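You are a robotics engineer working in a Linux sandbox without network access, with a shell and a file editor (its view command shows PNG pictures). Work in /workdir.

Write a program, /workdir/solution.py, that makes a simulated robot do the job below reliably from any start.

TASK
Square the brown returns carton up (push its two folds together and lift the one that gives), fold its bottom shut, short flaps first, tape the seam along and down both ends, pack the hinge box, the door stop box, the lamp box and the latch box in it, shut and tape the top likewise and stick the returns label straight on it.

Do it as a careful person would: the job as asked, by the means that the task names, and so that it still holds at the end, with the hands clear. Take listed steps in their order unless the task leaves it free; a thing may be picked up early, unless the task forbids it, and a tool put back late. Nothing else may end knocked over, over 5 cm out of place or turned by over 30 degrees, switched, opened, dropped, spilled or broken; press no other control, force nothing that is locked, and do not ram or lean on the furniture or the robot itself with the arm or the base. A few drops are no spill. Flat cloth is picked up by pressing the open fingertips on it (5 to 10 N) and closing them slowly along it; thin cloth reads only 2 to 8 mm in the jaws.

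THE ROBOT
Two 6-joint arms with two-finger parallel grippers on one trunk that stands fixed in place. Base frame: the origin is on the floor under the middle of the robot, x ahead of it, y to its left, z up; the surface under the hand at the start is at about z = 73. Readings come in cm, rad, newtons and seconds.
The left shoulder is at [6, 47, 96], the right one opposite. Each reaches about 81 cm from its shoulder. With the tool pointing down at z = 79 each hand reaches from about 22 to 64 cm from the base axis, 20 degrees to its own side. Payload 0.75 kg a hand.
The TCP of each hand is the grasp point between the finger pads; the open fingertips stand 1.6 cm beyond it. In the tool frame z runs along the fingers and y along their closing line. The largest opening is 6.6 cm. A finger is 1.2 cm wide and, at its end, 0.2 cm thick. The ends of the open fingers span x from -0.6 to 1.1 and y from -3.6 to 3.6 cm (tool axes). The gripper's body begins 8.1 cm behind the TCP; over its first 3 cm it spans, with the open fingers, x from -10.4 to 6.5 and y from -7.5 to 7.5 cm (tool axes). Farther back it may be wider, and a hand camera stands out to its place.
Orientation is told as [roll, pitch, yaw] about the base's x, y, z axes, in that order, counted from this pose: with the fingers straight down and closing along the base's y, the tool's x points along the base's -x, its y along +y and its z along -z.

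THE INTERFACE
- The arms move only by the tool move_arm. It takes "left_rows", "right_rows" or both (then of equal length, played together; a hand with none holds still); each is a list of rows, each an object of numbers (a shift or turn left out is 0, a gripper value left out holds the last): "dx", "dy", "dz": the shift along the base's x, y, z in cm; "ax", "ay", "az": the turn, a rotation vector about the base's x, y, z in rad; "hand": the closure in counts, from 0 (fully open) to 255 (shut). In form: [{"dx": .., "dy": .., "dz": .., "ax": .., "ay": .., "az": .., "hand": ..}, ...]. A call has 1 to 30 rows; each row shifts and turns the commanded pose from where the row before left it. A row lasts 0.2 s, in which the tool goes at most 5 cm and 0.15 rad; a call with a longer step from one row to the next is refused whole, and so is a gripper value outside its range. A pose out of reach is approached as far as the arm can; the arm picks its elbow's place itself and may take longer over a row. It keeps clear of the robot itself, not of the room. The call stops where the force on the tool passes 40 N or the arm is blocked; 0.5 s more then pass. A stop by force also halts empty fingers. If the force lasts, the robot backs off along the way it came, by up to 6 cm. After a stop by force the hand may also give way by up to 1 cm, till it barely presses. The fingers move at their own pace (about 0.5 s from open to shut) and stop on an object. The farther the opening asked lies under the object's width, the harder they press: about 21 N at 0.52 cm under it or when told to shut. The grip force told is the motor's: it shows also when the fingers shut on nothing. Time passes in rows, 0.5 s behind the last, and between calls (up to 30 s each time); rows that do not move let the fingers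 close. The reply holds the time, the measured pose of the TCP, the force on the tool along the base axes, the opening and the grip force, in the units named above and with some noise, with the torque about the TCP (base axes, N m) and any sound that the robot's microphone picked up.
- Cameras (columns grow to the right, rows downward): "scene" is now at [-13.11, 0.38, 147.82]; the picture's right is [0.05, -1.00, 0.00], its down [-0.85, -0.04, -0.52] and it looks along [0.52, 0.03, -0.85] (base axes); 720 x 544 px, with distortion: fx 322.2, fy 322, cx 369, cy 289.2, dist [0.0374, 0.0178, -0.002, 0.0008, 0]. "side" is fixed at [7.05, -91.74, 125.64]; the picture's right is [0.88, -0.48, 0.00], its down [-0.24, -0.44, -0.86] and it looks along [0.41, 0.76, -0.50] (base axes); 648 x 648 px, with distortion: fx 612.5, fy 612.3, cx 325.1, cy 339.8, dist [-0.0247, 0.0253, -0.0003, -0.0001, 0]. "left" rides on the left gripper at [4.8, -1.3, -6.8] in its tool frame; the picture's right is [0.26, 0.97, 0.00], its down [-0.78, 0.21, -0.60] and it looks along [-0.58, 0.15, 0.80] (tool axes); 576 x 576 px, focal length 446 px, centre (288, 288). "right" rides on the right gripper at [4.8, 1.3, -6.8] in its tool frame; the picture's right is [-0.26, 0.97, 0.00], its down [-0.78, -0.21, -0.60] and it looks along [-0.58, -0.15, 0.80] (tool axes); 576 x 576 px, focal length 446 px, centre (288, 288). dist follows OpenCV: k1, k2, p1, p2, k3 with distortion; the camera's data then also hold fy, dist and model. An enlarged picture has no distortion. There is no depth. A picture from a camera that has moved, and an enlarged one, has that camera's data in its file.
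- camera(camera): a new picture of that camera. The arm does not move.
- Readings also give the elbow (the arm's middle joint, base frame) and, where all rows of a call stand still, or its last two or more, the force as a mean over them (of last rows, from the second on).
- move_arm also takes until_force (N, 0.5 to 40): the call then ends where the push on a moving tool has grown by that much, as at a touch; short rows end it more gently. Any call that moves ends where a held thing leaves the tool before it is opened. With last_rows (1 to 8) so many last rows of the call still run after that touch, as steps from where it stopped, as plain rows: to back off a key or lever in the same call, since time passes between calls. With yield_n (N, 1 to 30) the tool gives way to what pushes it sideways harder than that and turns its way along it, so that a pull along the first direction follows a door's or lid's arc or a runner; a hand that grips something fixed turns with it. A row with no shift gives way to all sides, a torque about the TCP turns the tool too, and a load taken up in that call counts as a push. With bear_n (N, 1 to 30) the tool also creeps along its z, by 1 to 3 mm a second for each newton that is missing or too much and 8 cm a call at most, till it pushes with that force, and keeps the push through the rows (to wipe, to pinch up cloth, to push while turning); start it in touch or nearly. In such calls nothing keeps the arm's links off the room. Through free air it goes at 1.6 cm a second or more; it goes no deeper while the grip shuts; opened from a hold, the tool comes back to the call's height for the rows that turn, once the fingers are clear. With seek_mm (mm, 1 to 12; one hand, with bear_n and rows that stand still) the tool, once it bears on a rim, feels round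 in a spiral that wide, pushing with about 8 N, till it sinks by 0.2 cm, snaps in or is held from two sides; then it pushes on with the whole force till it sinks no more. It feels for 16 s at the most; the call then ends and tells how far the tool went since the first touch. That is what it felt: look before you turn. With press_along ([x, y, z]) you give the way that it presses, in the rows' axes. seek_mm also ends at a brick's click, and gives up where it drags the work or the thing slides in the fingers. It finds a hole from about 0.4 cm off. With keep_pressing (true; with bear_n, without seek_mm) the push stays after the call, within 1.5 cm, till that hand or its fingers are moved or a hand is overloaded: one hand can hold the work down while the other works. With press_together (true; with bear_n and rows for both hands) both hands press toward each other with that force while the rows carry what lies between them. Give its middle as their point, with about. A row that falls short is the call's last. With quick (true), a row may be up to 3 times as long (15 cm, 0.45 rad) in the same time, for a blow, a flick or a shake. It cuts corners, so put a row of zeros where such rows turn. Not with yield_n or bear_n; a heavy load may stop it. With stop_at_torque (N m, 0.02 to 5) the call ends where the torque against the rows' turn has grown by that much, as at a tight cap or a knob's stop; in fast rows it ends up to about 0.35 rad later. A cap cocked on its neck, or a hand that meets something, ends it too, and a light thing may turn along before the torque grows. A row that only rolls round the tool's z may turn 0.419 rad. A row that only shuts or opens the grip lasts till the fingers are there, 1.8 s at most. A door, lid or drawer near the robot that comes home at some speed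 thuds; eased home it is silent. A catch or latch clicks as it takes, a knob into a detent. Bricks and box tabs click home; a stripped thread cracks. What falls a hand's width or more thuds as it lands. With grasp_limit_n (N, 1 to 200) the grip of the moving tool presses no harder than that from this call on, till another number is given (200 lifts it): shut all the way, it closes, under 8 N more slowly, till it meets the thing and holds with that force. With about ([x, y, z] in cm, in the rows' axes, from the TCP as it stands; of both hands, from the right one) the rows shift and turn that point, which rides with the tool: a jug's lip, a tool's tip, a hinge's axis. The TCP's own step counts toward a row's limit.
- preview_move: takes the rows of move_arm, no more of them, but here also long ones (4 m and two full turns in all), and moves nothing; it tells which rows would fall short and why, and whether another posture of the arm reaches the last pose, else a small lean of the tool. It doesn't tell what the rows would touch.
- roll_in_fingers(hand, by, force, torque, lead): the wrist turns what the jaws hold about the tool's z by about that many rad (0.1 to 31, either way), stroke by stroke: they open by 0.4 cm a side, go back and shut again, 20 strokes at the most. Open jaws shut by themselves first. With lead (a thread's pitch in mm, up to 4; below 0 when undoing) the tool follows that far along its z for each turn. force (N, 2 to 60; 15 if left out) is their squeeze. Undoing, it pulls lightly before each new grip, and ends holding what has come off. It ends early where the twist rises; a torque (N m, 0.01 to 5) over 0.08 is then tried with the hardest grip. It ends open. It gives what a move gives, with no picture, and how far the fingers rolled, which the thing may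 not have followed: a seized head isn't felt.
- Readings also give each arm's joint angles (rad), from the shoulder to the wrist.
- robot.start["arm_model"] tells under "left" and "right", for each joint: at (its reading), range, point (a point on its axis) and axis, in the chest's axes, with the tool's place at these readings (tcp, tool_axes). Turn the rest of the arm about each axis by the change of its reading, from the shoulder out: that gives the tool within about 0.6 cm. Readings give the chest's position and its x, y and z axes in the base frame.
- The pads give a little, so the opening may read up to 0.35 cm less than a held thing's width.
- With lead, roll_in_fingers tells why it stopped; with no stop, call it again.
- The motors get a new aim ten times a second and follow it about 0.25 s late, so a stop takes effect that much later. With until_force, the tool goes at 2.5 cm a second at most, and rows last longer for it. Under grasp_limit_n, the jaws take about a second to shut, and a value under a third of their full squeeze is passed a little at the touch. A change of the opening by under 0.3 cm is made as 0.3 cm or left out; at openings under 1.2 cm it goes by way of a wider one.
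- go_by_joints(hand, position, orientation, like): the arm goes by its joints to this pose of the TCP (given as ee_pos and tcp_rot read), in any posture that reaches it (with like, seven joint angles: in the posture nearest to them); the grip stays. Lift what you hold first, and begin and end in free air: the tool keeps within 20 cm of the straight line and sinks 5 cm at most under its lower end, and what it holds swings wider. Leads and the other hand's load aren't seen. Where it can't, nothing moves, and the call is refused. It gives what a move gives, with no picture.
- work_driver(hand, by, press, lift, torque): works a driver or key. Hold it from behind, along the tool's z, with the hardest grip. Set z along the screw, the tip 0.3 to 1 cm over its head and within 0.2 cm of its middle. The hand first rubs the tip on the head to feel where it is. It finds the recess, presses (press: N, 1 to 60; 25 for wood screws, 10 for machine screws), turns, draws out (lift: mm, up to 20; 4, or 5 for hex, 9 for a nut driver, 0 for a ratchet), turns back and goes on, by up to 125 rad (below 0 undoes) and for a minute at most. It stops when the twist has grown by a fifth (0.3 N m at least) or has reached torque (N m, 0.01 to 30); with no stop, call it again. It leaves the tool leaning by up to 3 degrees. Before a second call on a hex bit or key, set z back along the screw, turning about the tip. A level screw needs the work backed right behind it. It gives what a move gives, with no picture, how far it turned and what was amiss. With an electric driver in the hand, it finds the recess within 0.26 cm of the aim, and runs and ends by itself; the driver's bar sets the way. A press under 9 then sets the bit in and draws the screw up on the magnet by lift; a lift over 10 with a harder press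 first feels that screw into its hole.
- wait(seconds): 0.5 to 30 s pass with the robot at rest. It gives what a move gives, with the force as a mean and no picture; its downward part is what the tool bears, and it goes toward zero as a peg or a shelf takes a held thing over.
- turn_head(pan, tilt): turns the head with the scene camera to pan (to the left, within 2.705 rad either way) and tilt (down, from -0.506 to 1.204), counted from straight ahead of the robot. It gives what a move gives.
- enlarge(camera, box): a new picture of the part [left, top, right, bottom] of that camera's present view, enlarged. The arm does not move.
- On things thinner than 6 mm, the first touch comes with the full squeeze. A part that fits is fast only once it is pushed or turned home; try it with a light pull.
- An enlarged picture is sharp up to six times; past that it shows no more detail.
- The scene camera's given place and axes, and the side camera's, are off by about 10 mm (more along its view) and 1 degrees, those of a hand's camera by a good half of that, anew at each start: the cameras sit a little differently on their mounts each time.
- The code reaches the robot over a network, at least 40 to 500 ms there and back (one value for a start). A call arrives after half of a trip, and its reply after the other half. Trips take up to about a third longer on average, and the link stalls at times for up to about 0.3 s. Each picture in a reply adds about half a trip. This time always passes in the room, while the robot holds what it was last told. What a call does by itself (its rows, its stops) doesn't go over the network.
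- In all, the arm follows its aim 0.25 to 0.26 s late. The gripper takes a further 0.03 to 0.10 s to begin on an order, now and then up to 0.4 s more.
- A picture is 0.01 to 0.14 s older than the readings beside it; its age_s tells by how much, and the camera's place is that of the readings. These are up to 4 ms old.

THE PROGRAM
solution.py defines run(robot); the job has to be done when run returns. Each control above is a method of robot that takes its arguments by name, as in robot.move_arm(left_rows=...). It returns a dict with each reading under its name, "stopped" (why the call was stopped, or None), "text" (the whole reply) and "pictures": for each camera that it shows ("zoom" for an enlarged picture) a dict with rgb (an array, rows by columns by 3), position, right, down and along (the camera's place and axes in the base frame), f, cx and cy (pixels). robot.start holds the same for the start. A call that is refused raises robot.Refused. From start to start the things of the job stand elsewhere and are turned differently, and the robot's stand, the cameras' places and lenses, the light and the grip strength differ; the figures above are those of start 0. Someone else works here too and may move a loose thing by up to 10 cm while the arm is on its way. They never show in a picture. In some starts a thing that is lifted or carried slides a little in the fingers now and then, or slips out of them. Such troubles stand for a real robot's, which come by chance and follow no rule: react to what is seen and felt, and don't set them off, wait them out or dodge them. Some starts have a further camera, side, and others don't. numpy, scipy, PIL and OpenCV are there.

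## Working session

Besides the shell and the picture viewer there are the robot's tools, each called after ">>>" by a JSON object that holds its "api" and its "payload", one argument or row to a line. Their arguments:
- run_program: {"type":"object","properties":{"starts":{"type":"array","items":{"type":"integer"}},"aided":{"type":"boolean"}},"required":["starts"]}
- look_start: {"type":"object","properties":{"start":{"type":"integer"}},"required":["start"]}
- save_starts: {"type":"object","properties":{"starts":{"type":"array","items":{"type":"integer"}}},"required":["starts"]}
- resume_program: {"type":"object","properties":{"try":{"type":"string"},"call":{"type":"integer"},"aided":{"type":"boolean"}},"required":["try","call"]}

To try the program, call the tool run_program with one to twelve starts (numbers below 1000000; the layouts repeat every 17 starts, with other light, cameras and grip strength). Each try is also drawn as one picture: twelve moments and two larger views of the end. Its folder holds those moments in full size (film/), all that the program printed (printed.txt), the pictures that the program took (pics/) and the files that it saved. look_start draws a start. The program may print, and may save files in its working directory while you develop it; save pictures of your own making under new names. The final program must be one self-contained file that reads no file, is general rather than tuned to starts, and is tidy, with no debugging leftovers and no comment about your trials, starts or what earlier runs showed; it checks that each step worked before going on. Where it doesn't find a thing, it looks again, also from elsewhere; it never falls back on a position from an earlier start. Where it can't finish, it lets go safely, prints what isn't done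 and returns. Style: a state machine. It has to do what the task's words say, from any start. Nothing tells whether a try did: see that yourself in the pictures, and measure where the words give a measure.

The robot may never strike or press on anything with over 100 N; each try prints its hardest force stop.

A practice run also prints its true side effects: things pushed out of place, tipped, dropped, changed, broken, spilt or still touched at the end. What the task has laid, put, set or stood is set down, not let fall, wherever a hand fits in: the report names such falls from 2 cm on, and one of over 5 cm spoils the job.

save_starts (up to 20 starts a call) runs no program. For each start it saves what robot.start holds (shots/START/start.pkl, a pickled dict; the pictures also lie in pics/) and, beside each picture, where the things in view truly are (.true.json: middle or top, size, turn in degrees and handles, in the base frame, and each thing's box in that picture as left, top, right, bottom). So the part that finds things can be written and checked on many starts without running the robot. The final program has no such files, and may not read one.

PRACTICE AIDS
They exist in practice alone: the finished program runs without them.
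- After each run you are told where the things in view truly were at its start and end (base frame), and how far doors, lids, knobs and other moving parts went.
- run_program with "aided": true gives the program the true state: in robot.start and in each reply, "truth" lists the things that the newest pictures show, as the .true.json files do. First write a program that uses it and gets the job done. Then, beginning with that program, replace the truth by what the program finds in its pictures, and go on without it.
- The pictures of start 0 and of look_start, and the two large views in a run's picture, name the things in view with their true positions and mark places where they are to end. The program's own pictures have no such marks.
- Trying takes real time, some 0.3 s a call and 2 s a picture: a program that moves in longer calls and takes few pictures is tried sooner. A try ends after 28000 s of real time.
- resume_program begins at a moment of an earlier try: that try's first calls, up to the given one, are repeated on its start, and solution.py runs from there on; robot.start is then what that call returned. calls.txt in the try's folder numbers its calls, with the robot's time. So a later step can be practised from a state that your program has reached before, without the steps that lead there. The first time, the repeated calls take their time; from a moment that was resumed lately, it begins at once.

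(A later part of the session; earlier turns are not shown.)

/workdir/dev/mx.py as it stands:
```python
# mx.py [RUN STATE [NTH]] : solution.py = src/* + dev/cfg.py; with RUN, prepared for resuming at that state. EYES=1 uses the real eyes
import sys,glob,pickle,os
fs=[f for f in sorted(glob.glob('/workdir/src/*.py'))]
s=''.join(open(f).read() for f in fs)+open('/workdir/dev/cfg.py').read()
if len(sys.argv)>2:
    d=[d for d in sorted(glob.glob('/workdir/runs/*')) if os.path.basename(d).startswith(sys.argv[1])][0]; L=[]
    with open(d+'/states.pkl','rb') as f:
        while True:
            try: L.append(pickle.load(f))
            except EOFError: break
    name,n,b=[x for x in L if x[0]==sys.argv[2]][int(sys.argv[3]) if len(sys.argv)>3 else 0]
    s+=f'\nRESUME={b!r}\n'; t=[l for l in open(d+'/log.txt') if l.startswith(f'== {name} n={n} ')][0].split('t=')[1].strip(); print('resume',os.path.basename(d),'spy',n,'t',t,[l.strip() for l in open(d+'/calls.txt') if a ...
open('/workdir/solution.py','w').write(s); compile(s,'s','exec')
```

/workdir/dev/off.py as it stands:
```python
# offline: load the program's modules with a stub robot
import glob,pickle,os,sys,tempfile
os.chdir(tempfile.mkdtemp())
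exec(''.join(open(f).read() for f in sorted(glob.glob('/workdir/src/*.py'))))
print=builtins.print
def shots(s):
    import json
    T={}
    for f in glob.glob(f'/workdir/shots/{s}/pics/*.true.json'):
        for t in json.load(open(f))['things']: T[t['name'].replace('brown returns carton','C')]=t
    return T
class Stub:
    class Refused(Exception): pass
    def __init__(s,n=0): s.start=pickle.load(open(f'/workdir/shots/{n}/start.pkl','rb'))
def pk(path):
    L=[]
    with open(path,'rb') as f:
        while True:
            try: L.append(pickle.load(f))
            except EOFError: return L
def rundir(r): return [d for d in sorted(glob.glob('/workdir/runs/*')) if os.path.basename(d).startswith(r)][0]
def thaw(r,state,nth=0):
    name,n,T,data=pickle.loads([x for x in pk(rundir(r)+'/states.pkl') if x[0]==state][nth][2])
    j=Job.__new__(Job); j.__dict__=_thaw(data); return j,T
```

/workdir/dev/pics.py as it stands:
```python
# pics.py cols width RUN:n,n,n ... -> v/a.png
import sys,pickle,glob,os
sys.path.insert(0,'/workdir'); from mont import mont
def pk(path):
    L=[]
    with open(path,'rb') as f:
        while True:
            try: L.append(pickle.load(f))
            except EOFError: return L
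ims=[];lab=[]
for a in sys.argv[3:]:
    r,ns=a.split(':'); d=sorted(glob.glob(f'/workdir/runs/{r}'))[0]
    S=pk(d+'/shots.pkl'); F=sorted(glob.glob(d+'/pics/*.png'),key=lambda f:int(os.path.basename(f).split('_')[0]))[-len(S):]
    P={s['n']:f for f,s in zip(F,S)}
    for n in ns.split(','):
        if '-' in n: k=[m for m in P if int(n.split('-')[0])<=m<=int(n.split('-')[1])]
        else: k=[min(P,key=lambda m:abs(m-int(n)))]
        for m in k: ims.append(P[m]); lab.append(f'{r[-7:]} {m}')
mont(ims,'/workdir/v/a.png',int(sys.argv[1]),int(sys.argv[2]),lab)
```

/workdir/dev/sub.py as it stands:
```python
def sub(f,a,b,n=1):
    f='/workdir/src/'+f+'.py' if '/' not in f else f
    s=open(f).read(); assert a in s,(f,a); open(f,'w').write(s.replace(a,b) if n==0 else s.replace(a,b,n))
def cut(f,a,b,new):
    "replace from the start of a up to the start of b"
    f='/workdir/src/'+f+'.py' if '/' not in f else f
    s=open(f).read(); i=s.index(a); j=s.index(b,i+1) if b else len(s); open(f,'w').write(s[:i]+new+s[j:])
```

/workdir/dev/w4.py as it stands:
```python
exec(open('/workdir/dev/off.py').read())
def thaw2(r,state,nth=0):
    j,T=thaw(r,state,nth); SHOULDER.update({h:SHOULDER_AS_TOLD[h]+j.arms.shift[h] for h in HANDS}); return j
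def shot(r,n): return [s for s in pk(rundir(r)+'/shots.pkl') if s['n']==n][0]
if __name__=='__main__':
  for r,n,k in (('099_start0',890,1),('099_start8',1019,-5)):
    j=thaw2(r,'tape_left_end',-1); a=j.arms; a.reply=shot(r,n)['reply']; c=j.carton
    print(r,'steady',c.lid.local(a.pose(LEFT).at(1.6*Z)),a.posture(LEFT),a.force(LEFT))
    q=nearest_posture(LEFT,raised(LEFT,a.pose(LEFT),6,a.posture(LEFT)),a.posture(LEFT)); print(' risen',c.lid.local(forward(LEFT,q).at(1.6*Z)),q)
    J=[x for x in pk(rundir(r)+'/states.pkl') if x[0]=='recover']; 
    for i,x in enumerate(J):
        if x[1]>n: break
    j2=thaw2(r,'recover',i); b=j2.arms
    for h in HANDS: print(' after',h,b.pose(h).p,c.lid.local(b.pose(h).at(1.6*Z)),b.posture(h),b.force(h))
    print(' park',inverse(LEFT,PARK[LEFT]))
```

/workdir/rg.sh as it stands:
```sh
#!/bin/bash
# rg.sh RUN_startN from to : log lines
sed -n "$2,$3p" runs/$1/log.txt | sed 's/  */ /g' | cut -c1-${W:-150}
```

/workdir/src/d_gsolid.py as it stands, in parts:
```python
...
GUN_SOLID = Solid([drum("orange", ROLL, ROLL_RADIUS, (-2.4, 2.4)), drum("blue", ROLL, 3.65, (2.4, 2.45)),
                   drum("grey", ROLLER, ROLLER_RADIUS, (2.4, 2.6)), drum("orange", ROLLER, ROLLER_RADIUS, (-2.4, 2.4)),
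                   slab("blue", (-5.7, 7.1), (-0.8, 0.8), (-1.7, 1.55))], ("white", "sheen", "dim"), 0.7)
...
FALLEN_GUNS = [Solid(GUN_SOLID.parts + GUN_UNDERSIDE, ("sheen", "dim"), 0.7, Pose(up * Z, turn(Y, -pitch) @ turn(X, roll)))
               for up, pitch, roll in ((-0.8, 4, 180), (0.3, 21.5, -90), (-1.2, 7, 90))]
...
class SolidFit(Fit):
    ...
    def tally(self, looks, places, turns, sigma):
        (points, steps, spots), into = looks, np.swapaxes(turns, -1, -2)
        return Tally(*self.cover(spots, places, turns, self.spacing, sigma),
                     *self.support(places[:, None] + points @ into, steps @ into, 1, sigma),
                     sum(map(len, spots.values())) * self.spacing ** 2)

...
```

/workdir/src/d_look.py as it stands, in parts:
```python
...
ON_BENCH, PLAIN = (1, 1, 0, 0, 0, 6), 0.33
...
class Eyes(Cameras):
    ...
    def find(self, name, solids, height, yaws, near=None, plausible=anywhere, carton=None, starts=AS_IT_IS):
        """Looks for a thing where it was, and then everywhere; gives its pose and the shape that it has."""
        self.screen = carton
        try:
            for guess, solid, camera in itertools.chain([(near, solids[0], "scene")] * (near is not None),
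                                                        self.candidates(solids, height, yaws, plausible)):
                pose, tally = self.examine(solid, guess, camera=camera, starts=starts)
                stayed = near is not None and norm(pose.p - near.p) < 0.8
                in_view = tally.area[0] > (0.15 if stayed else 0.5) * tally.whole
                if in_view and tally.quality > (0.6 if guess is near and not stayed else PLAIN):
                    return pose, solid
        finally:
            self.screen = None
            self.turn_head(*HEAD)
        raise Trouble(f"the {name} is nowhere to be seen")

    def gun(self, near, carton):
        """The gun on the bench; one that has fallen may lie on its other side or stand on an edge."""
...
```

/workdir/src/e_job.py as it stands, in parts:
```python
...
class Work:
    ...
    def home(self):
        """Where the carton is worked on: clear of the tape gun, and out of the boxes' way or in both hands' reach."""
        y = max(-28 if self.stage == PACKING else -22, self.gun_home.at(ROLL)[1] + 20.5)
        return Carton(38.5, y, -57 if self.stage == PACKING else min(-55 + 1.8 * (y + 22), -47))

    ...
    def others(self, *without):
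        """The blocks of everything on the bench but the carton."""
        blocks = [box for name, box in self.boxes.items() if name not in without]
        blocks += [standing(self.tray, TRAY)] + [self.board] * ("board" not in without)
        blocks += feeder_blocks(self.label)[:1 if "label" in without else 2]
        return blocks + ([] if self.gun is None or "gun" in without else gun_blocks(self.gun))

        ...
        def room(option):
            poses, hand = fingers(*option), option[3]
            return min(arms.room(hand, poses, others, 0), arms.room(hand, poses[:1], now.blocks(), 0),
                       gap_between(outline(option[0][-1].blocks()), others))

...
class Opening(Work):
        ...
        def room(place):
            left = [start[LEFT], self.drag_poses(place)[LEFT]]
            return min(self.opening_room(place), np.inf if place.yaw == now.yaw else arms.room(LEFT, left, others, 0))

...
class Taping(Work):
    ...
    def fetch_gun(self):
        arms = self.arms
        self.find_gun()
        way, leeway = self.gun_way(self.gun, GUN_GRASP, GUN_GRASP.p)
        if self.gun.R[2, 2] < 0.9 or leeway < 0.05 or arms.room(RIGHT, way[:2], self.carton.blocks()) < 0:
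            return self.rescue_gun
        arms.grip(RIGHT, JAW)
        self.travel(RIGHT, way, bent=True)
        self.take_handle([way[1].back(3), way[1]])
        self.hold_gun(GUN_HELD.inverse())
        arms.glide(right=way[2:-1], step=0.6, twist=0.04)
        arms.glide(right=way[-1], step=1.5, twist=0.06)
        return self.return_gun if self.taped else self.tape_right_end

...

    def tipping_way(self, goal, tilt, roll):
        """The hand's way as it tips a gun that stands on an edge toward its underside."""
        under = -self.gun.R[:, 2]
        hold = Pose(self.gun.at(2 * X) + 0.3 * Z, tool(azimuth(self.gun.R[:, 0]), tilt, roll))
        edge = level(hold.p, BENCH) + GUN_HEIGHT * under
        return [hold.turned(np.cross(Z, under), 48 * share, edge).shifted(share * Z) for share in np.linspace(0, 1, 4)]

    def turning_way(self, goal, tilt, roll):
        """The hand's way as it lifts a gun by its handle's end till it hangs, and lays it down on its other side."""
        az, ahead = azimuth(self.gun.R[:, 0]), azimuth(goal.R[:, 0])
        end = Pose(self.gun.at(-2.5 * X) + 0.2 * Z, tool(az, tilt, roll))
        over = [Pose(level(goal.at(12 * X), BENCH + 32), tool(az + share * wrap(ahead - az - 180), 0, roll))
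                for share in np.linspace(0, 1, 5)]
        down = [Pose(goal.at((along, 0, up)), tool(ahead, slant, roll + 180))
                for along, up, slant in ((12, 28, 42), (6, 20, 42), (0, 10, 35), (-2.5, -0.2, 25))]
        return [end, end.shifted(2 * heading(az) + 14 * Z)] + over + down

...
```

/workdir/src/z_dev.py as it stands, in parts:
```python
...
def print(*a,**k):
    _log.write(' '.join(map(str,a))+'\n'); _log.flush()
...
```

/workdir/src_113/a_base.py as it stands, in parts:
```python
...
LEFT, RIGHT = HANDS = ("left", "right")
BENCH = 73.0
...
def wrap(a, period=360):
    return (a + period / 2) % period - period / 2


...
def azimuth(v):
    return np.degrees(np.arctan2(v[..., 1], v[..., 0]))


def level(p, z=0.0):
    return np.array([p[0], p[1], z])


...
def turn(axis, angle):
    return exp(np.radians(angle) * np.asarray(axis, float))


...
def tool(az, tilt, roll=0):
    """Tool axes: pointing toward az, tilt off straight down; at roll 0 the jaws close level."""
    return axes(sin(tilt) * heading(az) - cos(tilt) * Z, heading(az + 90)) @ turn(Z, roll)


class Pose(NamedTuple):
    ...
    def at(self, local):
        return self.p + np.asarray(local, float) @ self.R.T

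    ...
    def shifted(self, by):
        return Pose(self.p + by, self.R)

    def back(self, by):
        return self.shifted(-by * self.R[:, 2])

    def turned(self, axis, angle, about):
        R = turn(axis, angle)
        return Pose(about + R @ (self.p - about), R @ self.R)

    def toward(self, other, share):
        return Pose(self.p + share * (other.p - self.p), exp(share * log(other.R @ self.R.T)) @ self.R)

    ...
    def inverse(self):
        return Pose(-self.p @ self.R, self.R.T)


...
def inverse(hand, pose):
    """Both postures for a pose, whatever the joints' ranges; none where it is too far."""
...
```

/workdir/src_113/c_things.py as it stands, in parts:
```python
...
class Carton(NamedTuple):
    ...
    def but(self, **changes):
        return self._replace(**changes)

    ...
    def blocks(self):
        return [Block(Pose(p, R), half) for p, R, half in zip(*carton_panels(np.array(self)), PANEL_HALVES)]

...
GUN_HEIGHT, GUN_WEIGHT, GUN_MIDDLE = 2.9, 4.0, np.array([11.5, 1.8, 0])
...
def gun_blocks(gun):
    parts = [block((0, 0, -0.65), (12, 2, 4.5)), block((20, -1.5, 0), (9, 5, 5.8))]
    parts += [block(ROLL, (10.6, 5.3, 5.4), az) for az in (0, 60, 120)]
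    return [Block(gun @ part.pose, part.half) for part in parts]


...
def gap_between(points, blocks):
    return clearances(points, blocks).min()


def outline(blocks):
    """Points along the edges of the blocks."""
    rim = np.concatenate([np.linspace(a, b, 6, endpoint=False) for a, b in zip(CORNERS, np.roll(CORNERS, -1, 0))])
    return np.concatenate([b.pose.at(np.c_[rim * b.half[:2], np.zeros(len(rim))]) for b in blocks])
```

```bash
cd /workdir; cat dev/h4.py; sed -n '/    def room(self/,/    def travel/p' src/b_arms.py; grep -n "def board_block" -A8 src/*.py; grep -n "def gun_blocks" -A6 src/*.py; grep "see n=19[34]" runs/116_start16/log.txt; grep "see n=148" runs/116_start2/log.txt
```

```text
__name__='x'; exec(open('/workdir/dev/w4.py').read())
np.set_printoptions(precision=1,suppress=True,linewidth=200)
import time
class Done(Exception): pass
C={'8':(2,44.5,-52,74),'4':(2,29,-73.3,61),'0':(3,29.7,-80.2,120),'9':(1,34.4,-49.7,31),'2':(1,33.2,-46.2,24),'5':(1,48.2,-69.8,6),'11':(1,30.7,-76.7,72),'7':(1,42.2,-56.2,60),'16':(0,70.7,-57.7,95),'13':(0,42,-75,79),'15':(1,40,-68,75),'6':(0,30,-72,-30)}
for s in sys.argv[1:]:
    k,x,y,yaw=C[s]; j=thaw2('114_start'+s,'drag_flat',0); j.carton=j.home.but(near=89,far=89,left=89,right=89)
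    j.gun=Pose(np.array([x,y,BENCH+GUN_HEIGHT]),turn(Z,yaw))@([GUN_SOLID]+FALLEN_GUNS)[k].rest
    def tr(hand,way,*a,**k):
        print(s,C[s],'from',way[1].p,'to',way[-2].p,'room',round(j.arms.room(RIGHT,way,j.others('gun')+j.carton.blocks(),4),1),'lee',round(j.arms.leeway(RIGHT,way),2),f'{time.time()-t:.0f}s',flush=True); raise Done
    j.travel=tr; j.arms.grip=lambda *a:0; t=time.time()
    if k==0: print(s,'direct leeway',j.gun_way(j.gun,GUN_GRASP,GUN_GRASP.p)[1])
    try: j.rescue_gun()
    except Done: pass
    except Trouble as e: print(s,C[s],e,f'{time.time()-t:.0f}s')
    def room(self, hand, poses, blocks, opening=JAW, other=None):
        """How well a hand can go through the poses: its least gap, or less where a joint comes near its end."""
        space = Space(hand, self.carried(hand, opening), FURNITURE + list(blocks), other)
        ways = [follow(hand, q, poses[1:]) for q in inverse(hand, poses[0])]
        return max((min(space.room(way), 12 * joint_room(way).min()) for way in ways if way is not None), default=-99)

    def leeway(self, hand, poses, bent=False):
        """How far the joints stay from their ends, and the wrist from being straight, on the way through the poses.

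        With bent, only the posture counts in which the wrist is bent forward.
        """
        ways = [follow(hand, q, poses[1:]) for q in inverse(hand, poses[0]) if q[4] > 0 or not bent]
        return max((min(joint_room(way).min(), abs(way[:, 4]).min()) for way in ways if way is not None), default=-1)

    def call(self, name, **arguments):
        try:
            self.reply = getattr(self.robot, name)(**arguments)
        except self.robot.Refused as refusal:
            raise Refusal(f"{name} was refused: {refusal}")
        self.sounds += " ".join(line for line in self.reply["text"].splitlines() if line.startswith("heard"))
        return self.reply["stopped"] or ("out of reach" if "out of reach" in self.reply["text"] else None)

    def heard(self):
        """The sounds since this was last asked."""
        sounds, self.sounds = self.sounds, ""
        return sounds

    def take_stock(self, hand):
        """Starts afresh from where the hand stands, after a move that the robot ended or steered."""
        self.aim[hand], self.goal[hand] = self.read_pose(hand), Push(self.pose(hand))
        self.bias[hand] = np.zeros(3)

    def commanded(self, hand, q, drift, push):
        """The posture to command so that the arm stands at q, having moved that way, and pushes."""
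        weight = weight_torques(hand, q)
        middle, load = self.weight[hand]
        torques = (joint_torques(hand, q, push.pose.p if push.point is None else push.point, push.force)
                   + joint_torques(hand, q, push.pose.at(middle), load * Z))
        return q - self.offset[hand] - SAG * weight + drift * (FRICTION + LOAD_FRICTION * abs(weight)) + torques / STIFFNESS

    def commands(self, hand, pushes):
        q = nearest_posture(hand, self.goal[hand].pose, self.posture(hand))
        q, drift, out = self.posture(hand) if q is None else q, self.drift[hand], []
        for push in pushes:
            last, q = q, nearest_posture(hand, push.pose, q)
            if q is None or joint_room(q) < -0.03 and abs(q[4]) > 0.35:
                raise Trouble(f"the {hand} arm can't reach {push.pose.p.round()}")
            drift = np.clip(drift + (q - last) / 0.003, -1, 1)
            command = self.commanded(hand, q, drift, push)
            command[2] = max(command[2], 0.3)
            out.append(self.as_read(hand, command).shifted(self.bias[hand]))
        return out, drift

    def move(self, left=None, right=None, step=2.0, twist=0.09, grip=None, rest=0, **options):
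        """Moves the hands in step along straight ways through poses or pushes; tells why it ended early."""
        ways = {h: [w] if isinstance(w, tuple) else list(w) for h, w in zip(HANDS, (left, right)) if w is not None}
        count = max(map(len, ways.values()))
        last, fine = {h: self.goal[h] for h in ways}, {h: [] for h in ways}
        for i in range(count):
            goals = {h: w[min(i, len(w) - 1)] for h, w in ways.items()}
            goals = {h: g if isinstance(g, Push) else Push(g) for h, g in goals.items()}
            n = max(max(steps_needed(last[h].pose, g.pose, step, twist), int(norm(g.force - last[h].force) / 4))
                    for h, g in goals.items())
            for h, g in goals.items():
                for share in np.arange(1, n + 1) / n:
                    pose = last[h].pose.toward(g.pose, share)
                    point = None if g.point is None else pose.at(g.pose.local(g.point))
                    fine[h].append(Push(pose, last[h].force + share * (g.force - last[h].force), point))
            last = goals
        planned = {h: self.commands(h, fine[h] + fine[h][-1:] * rest) for h in ways}
        for h in ways:
            self.goal[h], self.drift[h] = last[h], planned[h][1]
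        return self.send({h: planned[h][0] for h in ways}, grip or {}, options)

    def send(self, aims, grip, options):
        rows = {h: [] for h in aims}
        for i in range(len(next(iter(aims.values())))):
            n = max(steps_needed(self.aim[h], aims[h][i], 4.5, 0.14) for h in aims)
            for h in aims:
                old, self.aim[h] = self.aim[h], aims[h][i]
                values = np.r_[self.aim[h].p - old.p, log(self.aim[h].R @ old.R.T)] / n
                rows[h] += [row(values, grip.get(h))] * n
        for i in range(0, len(rows[h]), 30):
            stop = self.call("move_arm", **{h + "_rows": r[i:i + 30] for h, r in rows.items()}, **options)
            if stop or "bear_n" in options:
                for h in aims:
                    self.take_stock(h)
            if stop:
                return stop
        return None

    def glide(self, left=None, right=None, **options):
        """Like move, for ways on which nothing should stop the hands."""
        stop = self.move(left, right, **options)
        if stop:
            raise Trouble(f"a move ended early: {stop}")

    def error(self, hand):
        """How far the TCP, or the point that pushes, still has to go."""
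        pose, _, point = self.goal[hand]
        local = np.zeros(3) if point is None else pose.local(point)
        return pose.at(local) - self.pose(hand).at(local)

    def steer(self, hand, across):
        """Makes up, from the next move on, for what the hand is off in one direction."""
        self.bias[hand] = self.bias[hand] + 0.7 * np.clip(self.error(hand) @ across, -0.8, 0.8) * across

    def settle(self, *hands, tolerance=0.25, tries=2, limit=2.0, free=None):
        """Corrects what is left between the hands and their goals, except along the free direction."""
        for _ in range(tries):
            off = {h: self.error(h) if free is None else self.error(h) - free * (self.error(h) @ free) for h in hands}
            off = {h: e for h, e in off.items() if norm(e) > tolerance}
            if not off:
                break
            for h, e in off.items():
                bias = self.bias[h] + e
                self.bias[h] = bias * min(1, limit / norm(bias))
            self.glide(**{h: self.goal[h] for h in off})

    def reach(self, left=None, right=None, tolerance=0.25, **options):
        self.glide(left, right, **options)
        self.settle(*(h for h, way in zip(HANDS, (left, right)) if way is not None), tolerance=tolerance)

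    def press(self, hand, pose, force, point=None, within=2.0):
        """Pushes on from a pose till the hand bears with the force; gives the pose at which it does."""
        way, gone = unit(force), 0.0
        for _ in range(8):
            shift = gone * way
            self.glide(**{hand: Push(pose.shifted(shift), force, None if point is None else point + shift)}, step=0.5)
            ahead = -self.error(hand) @ way
            gone += ahead
            if abs(ahead) < 0.12:
                return pose.shifted(gone * way)
            if gone > within:
                break
        raise Trouble(f"the {hand} hand finds nothing to press on")

    def track(self, hand, pushes, tolerance=0.5, tries=2, limit=2.5):
        """Goes through pushes one by one, and pushes harder or less where the hand stays off them."""
        for push in pushes:
            self.glide(**{hand: push}, step=1.5)
            self.settle(hand, tolerance=tolerance, tries=tries, limit=limit)

    def rise(self, hand, by):
        self.glide(**{hand: raised(hand, self.pose(hand), by, self.posture(hand))})

    def grip(self, hand, opening, limit=200):
        """Sets the jaws to an opening, or shuts them with a force up to the limit; gives the opening reached."""
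        self.call("move_arm", **{hand + "_rows": [{"hand": closure(opening)}]}, grasp_limit_n=limit)
        return self.opening(hand)

    def wait(self, seconds=0.5):
        self.call("wait", seconds=seconds)

    def postures_for(self, hand, poses, gently):
        """The postures at the first pose from which the rest can be followed, the best one first."""
        rated, now = [], self.posture(hand)
        for q in inverse(hand, poses[0]):
            way = follow(hand, q, poses[1:])
            if way is not None and joint_room(way).min() > 0:
                jump = abs(np.diff(way, axis=0)).max(initial=0)
                effort = abs(q - now).sum() + 3 * (q[4] * now[4] < 0) * gently
                cost = 0.3 * max(jump - 0.3, 0) + (0.06 if gently else 0.02) * effort
                rated.append((min(joint_room(way).min(), 0.4) - cost, q))
        return [q for _, q in sorted(rated, key=lambda r: -r[0])]

    def travel(self, hand, poses, blocks, gently=False, bent=False):
src/c_things.py:142:def board_block(gun):
src/c_things.py-143-    """Where the leaning board with the leaflet may stand: beyond the tape gun's head."""
src/c_things.py-144-    return Block(placing((-5, 0, -25), (max(59, gun.p[0] + 25.5), -20, BENCH), turn(Y, 15)), np.array([5, 30, 25.0]))
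src/c_things.py-145-
src/c_things.py-146-
src/c_things.py-147-def clearances(points, blocks):
src/c_things.py-148-    """Each point's distance from the nearest block; below 0 inside one."""
src/c_things.py-149-    out = np.array([abs(b.pose.local(points)) - b.half for b in blocks])
src/c_things.py-150-    return (norm(np.maximum(out, 0)) + np.minimum(out.max(-1), 0)).min(0)
src/c_things.py:130:def gun_blocks(gun):
src/c_things.py-131-    parts = [block((0, 0, -0.65), (12, 2, 4.5)), block((20, -1.5, 0), (9, 5, 5.8))]
src/c_things.py-132-    parts += [block(ROLL, (10.6, 5.3, 5.4), az) for az in (0, 60, 120)]
src/c_things.py-133-    return [Block(gun @ part.pose, part.half) for part in parts]
src/c_things.py-134-
src/c_things.py-135-
src/c_things.py-136-def feeder_blocks(label):
    see n=193 scene blue tape gun (44.6 -56.6 75.9) 74 moved 0.0 q0.76 a124/146 err roller (-0.1 -0.2 0.0)(0.2 -0.4 -0.3) up[ 0.4 -0.9  0. ]
    see n=194 scene blue tape gun (44.6 -56.6 75.9) 74 moved 0.0 q0.76 a124/146 err roller (-0.1 -0.2 0.1)(0.2 -0.4 -0.3) up[ 0.4 -0.9  0. ]
    see n=148 scene blue tape gun (64.7 -59.4 75.9) 112 moved 0.0 q0.54 a86/136 err roller (-0.3 -0.2 0.0)(-0.0 -0.0 0.6) up[0. 0. 1.]
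```

```bash
cd /workdir; cat > dev/h5.py <<'E'
__name__='x'; exec(open('/workdir/dev/w4.py').read())
np.set_printoptions(precision=1,suppress=True,linewidth=200)
import time
class Done(Exception): pass
run=sys.argv[1]; k,x,y,yaw=map(float,sys.argv[2:6]); k=int(k)
j=thaw2(run,'drag_flat',0); flat=j.carton
for carton in (flat, j.home.but(near=89,far=89,left=89,right=89)):
    j.carton=carton
    j.gun=Pose(np.array([x,y,BENCH+GUN_HEIGHT]),turn(Z,yaw))@([GUN_SOLID]+FALLEN_GUNS)[k].rest
    print(j.gun.p,j.gun.R[:,0],j.gun.R[:,2],'home',j.gun_home.p)
    way_to=(j.dragging_way,j.turning_way,j.tipping_way,j.tipping_way)[k]
    for tilt in (10,-15,30,45):
        for roll in (0,180):
            way=way_to(j.gun_home.shifted(-3*X),tilt,roll); way=[way[0].back(6)]+way+[way[-1].back(7)]
            print(tilt,roll,'free %.1f all %.1f others %.1f'%(j.arms.room(RIGHT,way,[],4),j.arms.room(RIGHT,way,j.others('gun')+carton.blocks(),4),j.arms.room(RIGHT,way,j.others('gun'),4)),end=' | ')
    print()
E
for k in 2 3; do python3 dev/h5.py 116_start16 $k 44.6 -56.6 74; done; python3 dev/pics.py 4 400 116_start16:194 116_start2:148 116_start12:146 116_start4:97,445 116_start9:213 116_start8:101,120
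```

```text
[ 44.6 -56.6  76.2] [0.3 0.9 0.4] [-1.   0.3  0. ] home [ 39.8 -49.2  75.9]
10 0 free -99.0 all -99.0 others -99.0 | 10 180 free -99.0 all -99.0 others -99.0 | -15 0 free -99.0 all -99.0 others -99.0 | -15 180 free -99.0 all -99.0 others -99.0 | 30 0 free -99.0 all -99.0 others -99.0 | 30 180 free -99.0 all -99.0 others -99.0 | 45 0 free -1.4 all -1.4 others -1.4 | 45 180 free -1.4 all -1.4 others -1.4 | 
[ 44.6 -56.6  76.2] [0.3 0.9 0.4] [-1.   0.3  0. ] home [ 39.8 -49.2  75.9]
10 0 free -99.0 all -99.0 others -99.0 | 10 180 free -99.0 all -99.0 others -99.0 | -15 0 free -99.0 all -99.0 others -99.0 | -15 180 free -99.0 all -99.0 others -99.0 | 30 0 free -99.0 all -99.0 others -99.0 | 30 180 free -99.0 all -99.0 others -99.0 | 45 0 free -1.4 all -1.4 others -1.4 | 45 180 free -1.4 all -1.4 others -1.4 | 
[ 44.6 -56.6  74.7] [0.3 1.  0.1] [ 1.  -0.3  0. ] home [ 39.8 -49.2  75.9]
10 0 free 1.3 all 1.3 others 1.3 | 10 180 free 1.8 all 1.8 others 1.8 | -15 0 free 4.1 all 4.1 others 4.1 | -15 180 free 2.3 all 2.3 others 2.3 | 30 0 free 3.4 all 3.4 others 3.4 | 30 180 free 3.2 all 3.2 others 3.2 | 45 0 free 2.2 all 2.2 others 2.2 | 45 180 free 1.2 all 1.2 others 1.2 | 
[ 44.6 -56.6  74.7] [0.3 1.  0.1] [ 1.  -0.3  0. ] home [ 39.8 -49.2  75.9]
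10 0 free 1.3 all 1.3 others 1.3 | 10 180 free 1.8 all 1.8 others 1.8 | -15 0 free 4.1 all -0.7 others 4.1 | -15 180 free 2.3 all 2.3 others 2.3 | 30 0 free 3.4 all 3.4 others 3.4 | 30 180 free 3.2 all 3.2 others 3.2 | 45 0 free 2.2 all 2.2 others 2.2 | 45 180 free 1.2 all 1.2 others 1.2 | 
```

View /workdir/v/a.png

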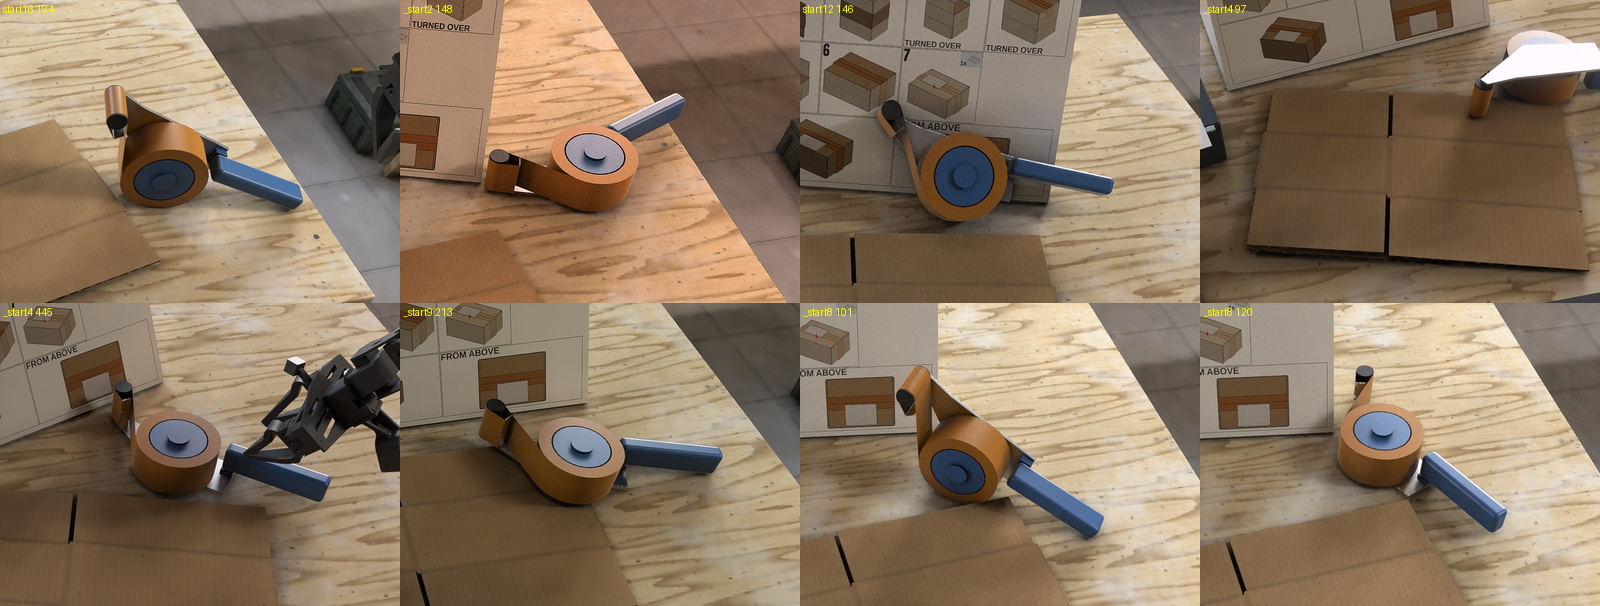

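```bash
cd /workdir; cat > /tmp/p.py <<'E'
exec(open('/workdir/dev/sub.py').read())
cut('e_job','    def tipping_way(self','    def turning_way','''    def tipping_way(self, goal, tilt, roll):
        """The hand's way as it draws a gun that stands on an edge to a goal, and tips it toward its underside."""
        gun, az = self.gun, azimuth(self.gun.R[:, 0])
        hold = gun.inverse() @ Pose(gun.at(2 * X) + 0.3 * Z, tool(az, tilt, roll))
        there = gun.turned(Z, wrap(azimuth(goal.R[:, 0]) - az), gun.p)
        under = -there.R[:, 2]
        there = there.shifted(level(goal.p - gun.p) - 2 * GUN_HEIGHT * under)
        edge = level(there.p, BENCH) + GUN_HEIGHT * under
        drawn = [gun.toward(there, share) for share in np.linspace(0, 1, 5)]
        tipped = [there.turned(np.cross(Z, under), 48 * share, edge).shifted(share * Z) for share in (0.35, 0.7, 1)]
        return [pose @ hold for pose in drawn + tipped]

''')
sub('e_job','''        if self.gun.R[2, 2] < 0.9 or leeway < 0.05 or arms.room(RIGHT, way[:2], self.carton.blocks()) < 0:
''','''        here, at_home = (gap_between(outline(gun_blocks(gun)), [self.board]) for gun in (self.gun, self.gun_home))
        cramped = here < min(at_home, 0) - 1.5 or arms.room(RIGHT, way[:2], self.carton.blocks()) < 0
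        if self.gun.R[2, 2] < 0.9 or leeway < 0.05 or cramped:
''')
sub('d_look','''                if in_view and tally.quality > (0.6 if guess is near and not stayed else PLAIN):
''','''                if in_view and tally.quality > (0.2 if stayed else 0.6 if guess is near else PLAIN):
''')
E
python3 /tmp/p.py; python3 dev/names.py; python3 dev/mx.py >/dev/null; for k in 2 3; do python3 dev/h5.py 116_start16 $k 44.6 -56.6 74 | tail -1; done; python3 dev/h5.py 116_start8 2 50 -50 50 | tail -1
for s in 40 43 48 41 42 46 33 35; do echo "## $s: $(cat runs/113_start$s/printed.txt 2>/dev/null| cut -c1-90 | uniq -c | tr -s ' ' | tr '\n' ';')"; done; sed -n '/    def open_up/,/^class Shutting/p' src/e_job.py
```

```text
undefined set() {'_replace'}
unused ['run']
long [] 2848
10 0 free 5.7 all -1.2 others 5.7 | 10 180 free -1.5 all -1.5 others -1.5 | -15 0 free 5.4 all -1.7 others 5.4 | -15 180 free -1.5 all -1.5 others -1.5 | 30 0 free 4.7 all 1.7 others 4.7 | 30 180 free -1.6 all -1.6 others -1.6 | 45 0 free 3.5 all 2.9 others 3.5 | 45 180 free -1.5 all -1.5 others -1.5 | 
10 0 free 4.4 all -2.2 others 4.4 | 10 180 free -17.0 all -17.0 others -17.0 | -15 0 free 4.1 all -2.2 others 4.1 | -15 180 free -0.3 all -2.2 others -0.3 | 30 0 free 3.4 all -1.4 others 3.4 | 30 180 free -18.3 all -18.3 others -18.3 | 45 0 free 2.2 all 1.8 others 2.2 | 45 180 free -12.4 all -12.4 others -12.4 | 
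10 0 free 5.5 all 1.3 others 5.5 | 10 180 free 0.9 all 0.9 others 0.9 | -15 0 free 5.4 all -0.0 others 1.4 | -15 180 free -0.8 all -0.8 others -0.8 | 30 0 free 2.8 all 2.8 others 2.8 | 30 180 free -2.0 all -2.0 others -2.0 | 45 0 free 1.5 all 1.5 others 1.5 | 45 180 free -3.6 all -3.6 others -3.6 | 
## 40:  1 open_up: the carton has not opened; 1 square_up: a move ended early: out of reach;
## 43:  1 square_up: a move ended early: out of reach; 2 return_gun: a move ended early: out of reach;
## 48:  1 square_up: a move ended early: out of reach; 1 fold_short_flaps: the right flap does not give;
## 41:  1 check_tape: the tape has a gap; 1 stow: a move ended early: stopped in row 3 (right hand): the force on the tool passed its ; 2 check_tape: the tape has a gap;
## 42:  1 return_gun: the tape gun does not sit in the fingers as it should; 1 recover: a move ended early: out of reach; 1 tape_left_end: the tape has not caught on the wall; 1 return_gun: a move ended early: out of reach; 1 check_tape: the tape has a gap; 1 tape_left_end: the tape has not caught on the wall; 1 tape_right_end: the right arm has no free way to [ 57. -38. 98.]; 12 recover: the right arm has no free way to [ 39. -45. 90.]; 1 Not done: shutting and taping its top; sticking the label on.; 1 The hands are not clear: the right arm has no free way to [ 39. -45. 90.];
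## 46:  2 open_up: the carton has not opened; 1 tape_left_end: the tape has not caught on the wall;
## 33: 
## 35:  3 open_up: the carton has not opened;
    def open_up(self):
        """Pushes the two folds together and lifts the right one, which gives."""
        arms, carton = self.arms, self.carton
        stop, pusher = self.fold_poses(carton)
        e = carton.e
        arms.grip(LEFT, 0)
        arms.grip(RIGHT, JAW)
        self.travel(LEFT, [stop.shifted(9 * Z), stop, stop.shifted(2 * e)])
        self.travel(RIGHT, [pusher.shifted(9 * Z), pusher, pusher.shifted(-13 * e + 16 * Z)])
        self.unmoved()
        arms.reach(left=stop.shifted(0.8 * Z), right=pusher.shifted(0.8 * Z))
        stop = arms.press(LEFT, stop, -4 * Z)
        pusher = arms.press(RIGHT, pusher, -4 * Z).shifted(0.3 * Z)
        arms.glide(right=pusher.shifted(0.5 * Z))
        arms.reach(right=pusher, tolerance=0.1)
        arms.glide(left=Push(stop, -5 * Z + 4 * e), right=pusher.shifted(-2 * e), step=0.5)
        squeeze, self.squeeze = -self.squeeze * e, min(self.squeeze + 3, 26)
        pusher = arms.press(RIGHT, pusher.shifted(-2 * e), squeeze, within=4)
        swing = [pusher.shifted(WIDE * ((cos(a) - 1) * e + sin(a) * Z)) for a in range(80)]
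        arms.glide(right=[Push(swing[a], squeeze) for a in (3, 6, 10, 14)], step=0.3)
        arms.glide(right=[Push(swing[a], squeeze * max(0, 1 - (a - 14) / 24)) for a in range(20, 45, 6)], step=1)
        if arms.error(RIGHT) @ e > -2:
            arms.glide(right=swing[50:75:6], step=1)
            arms.glide(right=[swing[a].shifted((74 - a) / 22 * e) for a in range(66, 10, -8)], step=1.5)
        else:
            arms.glide(right=[Push(swing[a], -5 * e) for a in (26, 14, 2)] + [swing[2].shifted(2 * e)], step=1)
        arms.glide(left=stop.shifted(-0.5 * e + 10 * Z), right=swing[18].shifted(3 * e + 9 * Z))
        self.carton = carton.but(corner=15)
        self.park()
        if self.look(place=2, yaw=5, corner=12).corner < 10:
            raise Trouble("the carton has not opened")
        return self.push_out

    def raised_edge(self, carton):
        """The point on the free edge of the far flap that lies abreast of the carton's middle."""
        flap = carton.flap(FAR)
        return flap.at((flap.local(carton.pose.p)[0], FLAP / 2, 0))

    def push_out(self):
        """Pushes the half-open carton away from the platform, so that the hand fits in between."""
        now = self.carton
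        goal = now.but(x=PINCH_X + 0.5, y=now.y + (PINCH_X - now.x) * now.m[1])
        if now.x > PINCH_X - 1.1:
            return self.stand_up
        start, end = (tip(self.raised_edge(c) + 1.5 * c.e - 1.1 * c.m - 1.5 * Z, tool(c.yaw + 90, 0))
                      for c in (now, goal))
        start = start.shifted(-1.2 * now.m)
        self.arms.grip(RIGHT, JAW)
        self.travel(RIGHT, [start.shifted(6 * Z), start, end])
        self.arms.reach(right=[start, end], step=1, twist=0.04)
        self.arms.glide(right=[end.shifted(-now.m), end.shifted(-now.m + 7 * Z)])
        self.carton = goal
        self.park(RIGHT)
        self.look(place=3, yaw=8, corner=5)
        return self.push_out

    def flap_pinch(self, carton, along, tilt, side=FAR):
        """The right hand holding a long flap of the standing carton from above."""
        return Pose(carton.flap(side).at((along, 2.9, 0)), tool(carton.yaw + 90, tilt, -90))

    def stand_up_way(self, stood, skew):
        """The right hand's way under the far flap, up with the carton and down to where it stands."""
        carton = self.carton
        edge, m = self.raised_edge(carton), carton.m
        R, skewed = tool(carton.yaw + 90, 40, -90), turn(Y, skew)
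        under = [tip(edge + ahead * m + up * Z, R @ skewed, -np.sign(R[2, 1])) for ahead, up in
                 ((-1.2, 6), (-1.2, -1.1), (1.8, -3.3), (2.5, 1.6))]
        hanging = Pose(level(carton.pose.p, 103) - 1.3 * m, tool(carton.yaw + 90, 5, -90) @ skewed)
        rise = [(under[-1].toward(hanging, f), sin(75 * f) / sin(75)) for f in np.linspace(0.2, 1, 5)]
        rise = [Pose(level(pose.p, under[-1].p[2] + share * (103 - under[-1].p[2])), pose.R) for pose, share in rise]
        down = self.flap_pinch(stood, carton.wall(FAR).local(edge)[0], -10)
        return under, rise, [Pose(down.p, down.R @ skewed)]

    def stand_up(self):
        """Pinches the far flap, lifts the carton by it and stands it on its top flaps."""
        arms, stood = self.arms, self.home.but(corner=26, far=-12)
        skew = self.best("take the far flap", (0, 15, 28),
                         lambda s: 6 * arms.leeway(RIGHT, sum(self.stand_up_way(stood, s), [])), lambda s: s / 80)
        under, rise, (down,) = self.stand_up_way(stood, skew)
        arms.grip(RIGHT, JAW)
        self.travel(RIGHT, under + rise + [down])
        self.unmoved()
        arms.glide(right=under[1:3], step=1.5)
        arms.glide(right=under[3], step=1)
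        if not 0.05 < arms.grip(RIGHT, 0) < 1.5:
            raise Trouble("the far flap is not in the fingers")
        arms.glide(right=rise, step=1.5, twist=0.06)
        arms.glide(right=[down.shifted(3.5 * Z), down], step=1, twist=0.05)
        self.carton = stood
        if abs(self.look(place=3, yaw=10, corner=12, roll=12).roll) > 30:
            raise Trouble("the carton does not stand")
        arms.grip(RIGHT, 2.5)
        arms.reach(right=self.flap_pinch(self.look(place=2, yaw=5, corner=6, roll=8, flaps=10), 2, -3), step=1)
        return self.pinch_far_flap

    def wall_push(self, carton, how, gap=0.0):
        """The shut left fingers on the left wall."""
        wall, (skew, tilt, roll) = carton.wall(LEFT_END), how
        R = tool(carton.yaw + (carton.corner - 100) / 2 + skew, tilt, roll)
        return Push(tip(wall.at((-3, 2.8, 0.5 + gap)), R), -3 * wall.R[:, 2] * (gap <= 0))

    def take_far_flap(self):
        arms, carton = self.arms, self.carton
        pinch = self.flap_pinch(carton, 2, 3)
        way = [raised(RIGHT, pinch, 5), pinch, self.flap_pinch(carton.at_place_of(self.home), 2, 0)]
        if not arms.postures_for(RIGHT, way, False):
            self.shove(carton.at_place_of(self.home))
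            return self.at_open_end
        arms.grip(RIGHT, 4)
        self.travel(RIGHT, way)
        self.unmoved()
        arms.reach(right=pinch)
        return self.pinch_far_flap

    def pinch_far_flap(self):
        if self.arms.grip(RIGHT, 0) < 0.05:
            raise Trouble("the far flap is not in the fingers")
        return self.square_up

    def push_left_wall(self, along):
        """Pushes the left wall past square, further each time, while the right hand holds the far flap."""
        arms, now, others = self.arms, self.carton, self.others()
        way = [now.but(corner=a) for a in np.linspace(now.corner, self.overbend, 9)]
        after = now.but(corner=np.clip(self.overbend - 45, now.corner, 90))

        def poses(how):
            return ([self.wall_push(now, how, 5).pose] + [self.wall_push(c, how).pose for c in way]
                    + [self.wall_push(after, how, gap).pose for gap in (1, 5)])

        how = self.best("push the left wall", list(itertools.product((0, -12, 12, -25), (60, 50, 70), (90, -90))),
                        lambda h: arms.room(LEFT, poses(h), others, 0), lambda h: abs(h[0]) / 40 + abs(h[1] - 60) / 50, 1.2)
        arms.grip(LEFT, 0)
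        self.travel(LEFT, poses(how))
        arms.glide(left=self.wall_push(now, how, 1).pose)
        arms.glide([self.wall_push(c, how) for c in way], [self.flap_pinch(c, along, -2) for c in way], step=1.2)
        arms.glide(poses(how)[-2:], self.flap_pinch(after, along, -2), step=1.2)
        self.carton = after

    def square_up(self):
        """Draws the carton to its place by the far flap, squares it and lets go to see how it stays."""
        arms = self.arms
        along = self.carton.wall(FAR).local(arms.pose(RIGHT).p)[0]
        self.carton = self.carton.but(roll=0, far=-5).at_place_of(self.home)
        arms.glide(right=self.flap_pinch(self.carton, along, -2), step=1, twist=0.05)
        skewed = self.is_skewed()
        if skewed:
            self.push_left_wall(along)
        arms.grip(RIGHT, 3)
        arms.wait(2.5)
        carton = self.look(place=3, yaw=8, corner=18 if skewed else 4, flaps=8)
        self.overbend += skewed * np.clip(0.85 * (91 - carton.corner), 0, 15)
        if self.is_skewed() or not carton.lies_at(self.home, 1.5, 4):
            arms.reach(right=self.flap_pinch(carton, 2, -3), step=1)
            return self.pinch_far_flap
        arms.rise(RIGHT, 6)
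        self.park()
        return self.at_open_end


class Shutting(Work):
```

```bash
cd /workdir; for s in 40 43 48 42; do echo "## $s"; grep -n -i "reach" runs/113_start$s/calls.txt | cut -c1-260 | head -4; done; cat dev/cl.sh; head -3 runs/113_start40/calls.txt | cut -c1-300
```

```text
## 40
## 43
## 48
## 42
#!/bin/bash
# cl.sh RUN from to : calls in short
awk -v a=$2 -v b=$3 '$1>=a&&$1<=b{print $1,$2,$4}' /workdir/runs/$1/calls.txt | awk '{if($3!=p){if(p!="")printf "%s%s:%s(%d) ",a,(a==b?"":"-"b),substr(p,1,2),t; a=$1;t=$2}; b=$1;p=$3} END{print a"-"b":"p}'
1 1.9 s go_by_joints
2 4.3 s go_by_joints
3 5.5 s turn_head
```

```bash
cd /workdir; grep -l "out of reach" runs/1[01]*/log.txt | tail -8; grep -h "out of reach" runs/1[01]*/log.txt | grep "^   !" | cut -c1-330 | tail -6
```

```text
runs/104_start22/log.txt
runs/114_start9/log.txt
   ! 447 749.0 ['right hand out of reach, approached as far as the arm can: row 11 (row 11: the arm is stretched; short by 1.2 cm and 0.017 rad)']
   ! 95 146.9 ["right hand out of reach, approached as far as the arm can: row 3 (row 3: the arm would meet the robot's body; short by 1.8 cm and 0.0 rad)"]
   ! 189 274.6 ["right hand out of reach, approached as far as the arm can: row 3 (row 3: the arm would meet the robot's body; short by 1.7 cm and 0.0 rad)"]
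```

```bash
cd /workdir; W=170 ./rg.sh 104_start22 441 448 | tail -14; W=170 ./rg.sh 114_start9 91 96 | tail -9
```

```text
 see n=372 scene blue tape gun (41.1 -79.2 75.9) 136 moved 3.0 q0.02 a139/146 
 see n=373 right blue tape gun (43.0 -81.6 75.9) 136 moved 0.1 q0.24 a126/155 
TROUBLE the tape gun is nowhere to be seen
== see_gun_back n=374 t=492.1
 see n=375 scene blue tape gun (42.0 -33.8 75.9) 6 moved 22.7 q0.14 a6/147 
 see n=387 scene blue tape gun (42.2 -30.8 75.9) -1 moved 0.3 q0.10 a5/142 
```

```bash
cd /workdir; grep -n -B7 -A2 "out of reach, app" runs/104_start22/log.txt | cut -c1-170 | head -12;  grep -n -B5 -A2 "out of reach, app" runs/114_start9/log.txt | cut -c1-170 | head -9; grep -n "^def raised" -A14 src/a_base.py; grep -n "def joint_room" -A8 src/a_base.py; grep -n "^LOWEST\|^HIGHEST" src/a_base.py
```

```text
133-    see n=438 scene returns label (58.7 9.2 80.5) 25 moved 0.1 q0.56 a156/170 err (-0.3 -0.3 -0.1)
134-    see n=439  returns label (58.8 9.3 80.5) 25 moved 0.1 q0.91 a54/58 err (-0.2 -0.2 0.1)
135-== hold_long_flaps n=439 t=718.5
136-    carton n=440 (38.4,-15.4) yaw -29 roll 0 th 90.6 N52 F49 L84 R90  q0.57 
137-    carton n=445 (38.4,-15.4) yaw -30 roll 0 th 89.8 N51 F50 L84 R90  q0.57 
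138-hold_long_flaps: the right arm can't reach [41. -4. 93.]
139-== recover n=446 t=742.6
140:   ! 447 749.0 ['right hand out of reach, approached as far as the arm can: row 11 (row 11: the arm is stretched; short by 1.2 cm and 0.017 rad)']
141-    carton n=450 (47.6,-19.6) yaw -54 roll 0 th 89.5 N49 F50 L88 R91  q0.73 
142-    see n=451 scene blue tape gun (39.1 -58.9 75.9) -2 moved 0.0 q0.63 a102/148 err roller (0.1 -0.1 0.0)(-0.0 -0.0 0.8)
16-    see n=74 scene blue tape gun (33.5 -54.9 75.9) 13 moved 0.0 q0.74 a134/151 err roller (0.1 -0.2 -0.0)(0.0 0.0 0.7)
17-    see n=78 scene blue tape gun (33.5 -54.9 75.9) 13 moved 0.0 q0.70 a114/151 err roller (0.1 -0.2 -0.0)(0.0 0.0 0.8)
18-    see n=86  blue tape gun (54.2 -45.9 110.5) 119 moved 0.8 q0.69 a96/134 err roller (-0.3 0.1 -0.0)(0.1 0.1 0.3) held (4.6 0.0 -1.0)(-0.4 1.8 0.2)
19-== return_gun n=88 t=126.8
20-    see n=91  blue tape gun (33.8 -55.1 97.5) 13 moved 0.2 q0.71 a60/143 err roller (-0.1 0.1 0.2)(0.4 0.4 0.5) held (4.7 0.2 -1.2)(-0.8 1.4 0.1)
21:   ! 95 146.9 ["right hand out of reach, approached as far as the arm can: row 3 (row 3: the arm would meet the robot's body; short by 1.8 cm and 0.0 rad)"]
22-TROUBLE a move ended early: out of reach
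23-== see_gun_back n=100 t=156.9
--
211:def raised(hand, pose, by, q=None):
212-    """A pose lifted straight up, and leant outward as little as the wrist needs (coming from q, if given)."""
213-    top = pose.shifted(by * Z)
214-    axis = unit(np.cross(top.p - SHOULDER[hand], Z))
215-    for lean in (0, 8, 16, 28, 45):
216-        leant = top.turned(axis, lean, top.p)
217-        ways = [follow(hand, start, [leant]) for start in (inverse(hand, leant) if q is None else [q])]
218-        if any(way is not None and joint_room(way[-1]) > 0.05 for way in ways):
219-            return leant
220-    return top
221-
222-
223-def joint_torques(hand, q, point, force):
224-    elbow, wrist, frames = links(hand, q)
225-    origins = np.array([SHOULDER[hand]] * 2 + [elbow] + [wrist] * 3)
173:def joint_room(q):
174-    return np.minimum(q - LOWEST, HIGHEST - q).min(-1)
175-
176-
177-def reaches(hand, pose):
178-    return any(joint_room(q) > 0.12 for q in inverse(hand, pose))
179-
180-
181-def nearest_posture(hand, pose, q):
126:LOWEST = np.array([-3.05, -1.81, 0.3, -3.02, -1.8, -3.02])
127:HIGHEST = np.array([3.05, 1.2, 3.05, 3.02, 2.16, 3.02])
```

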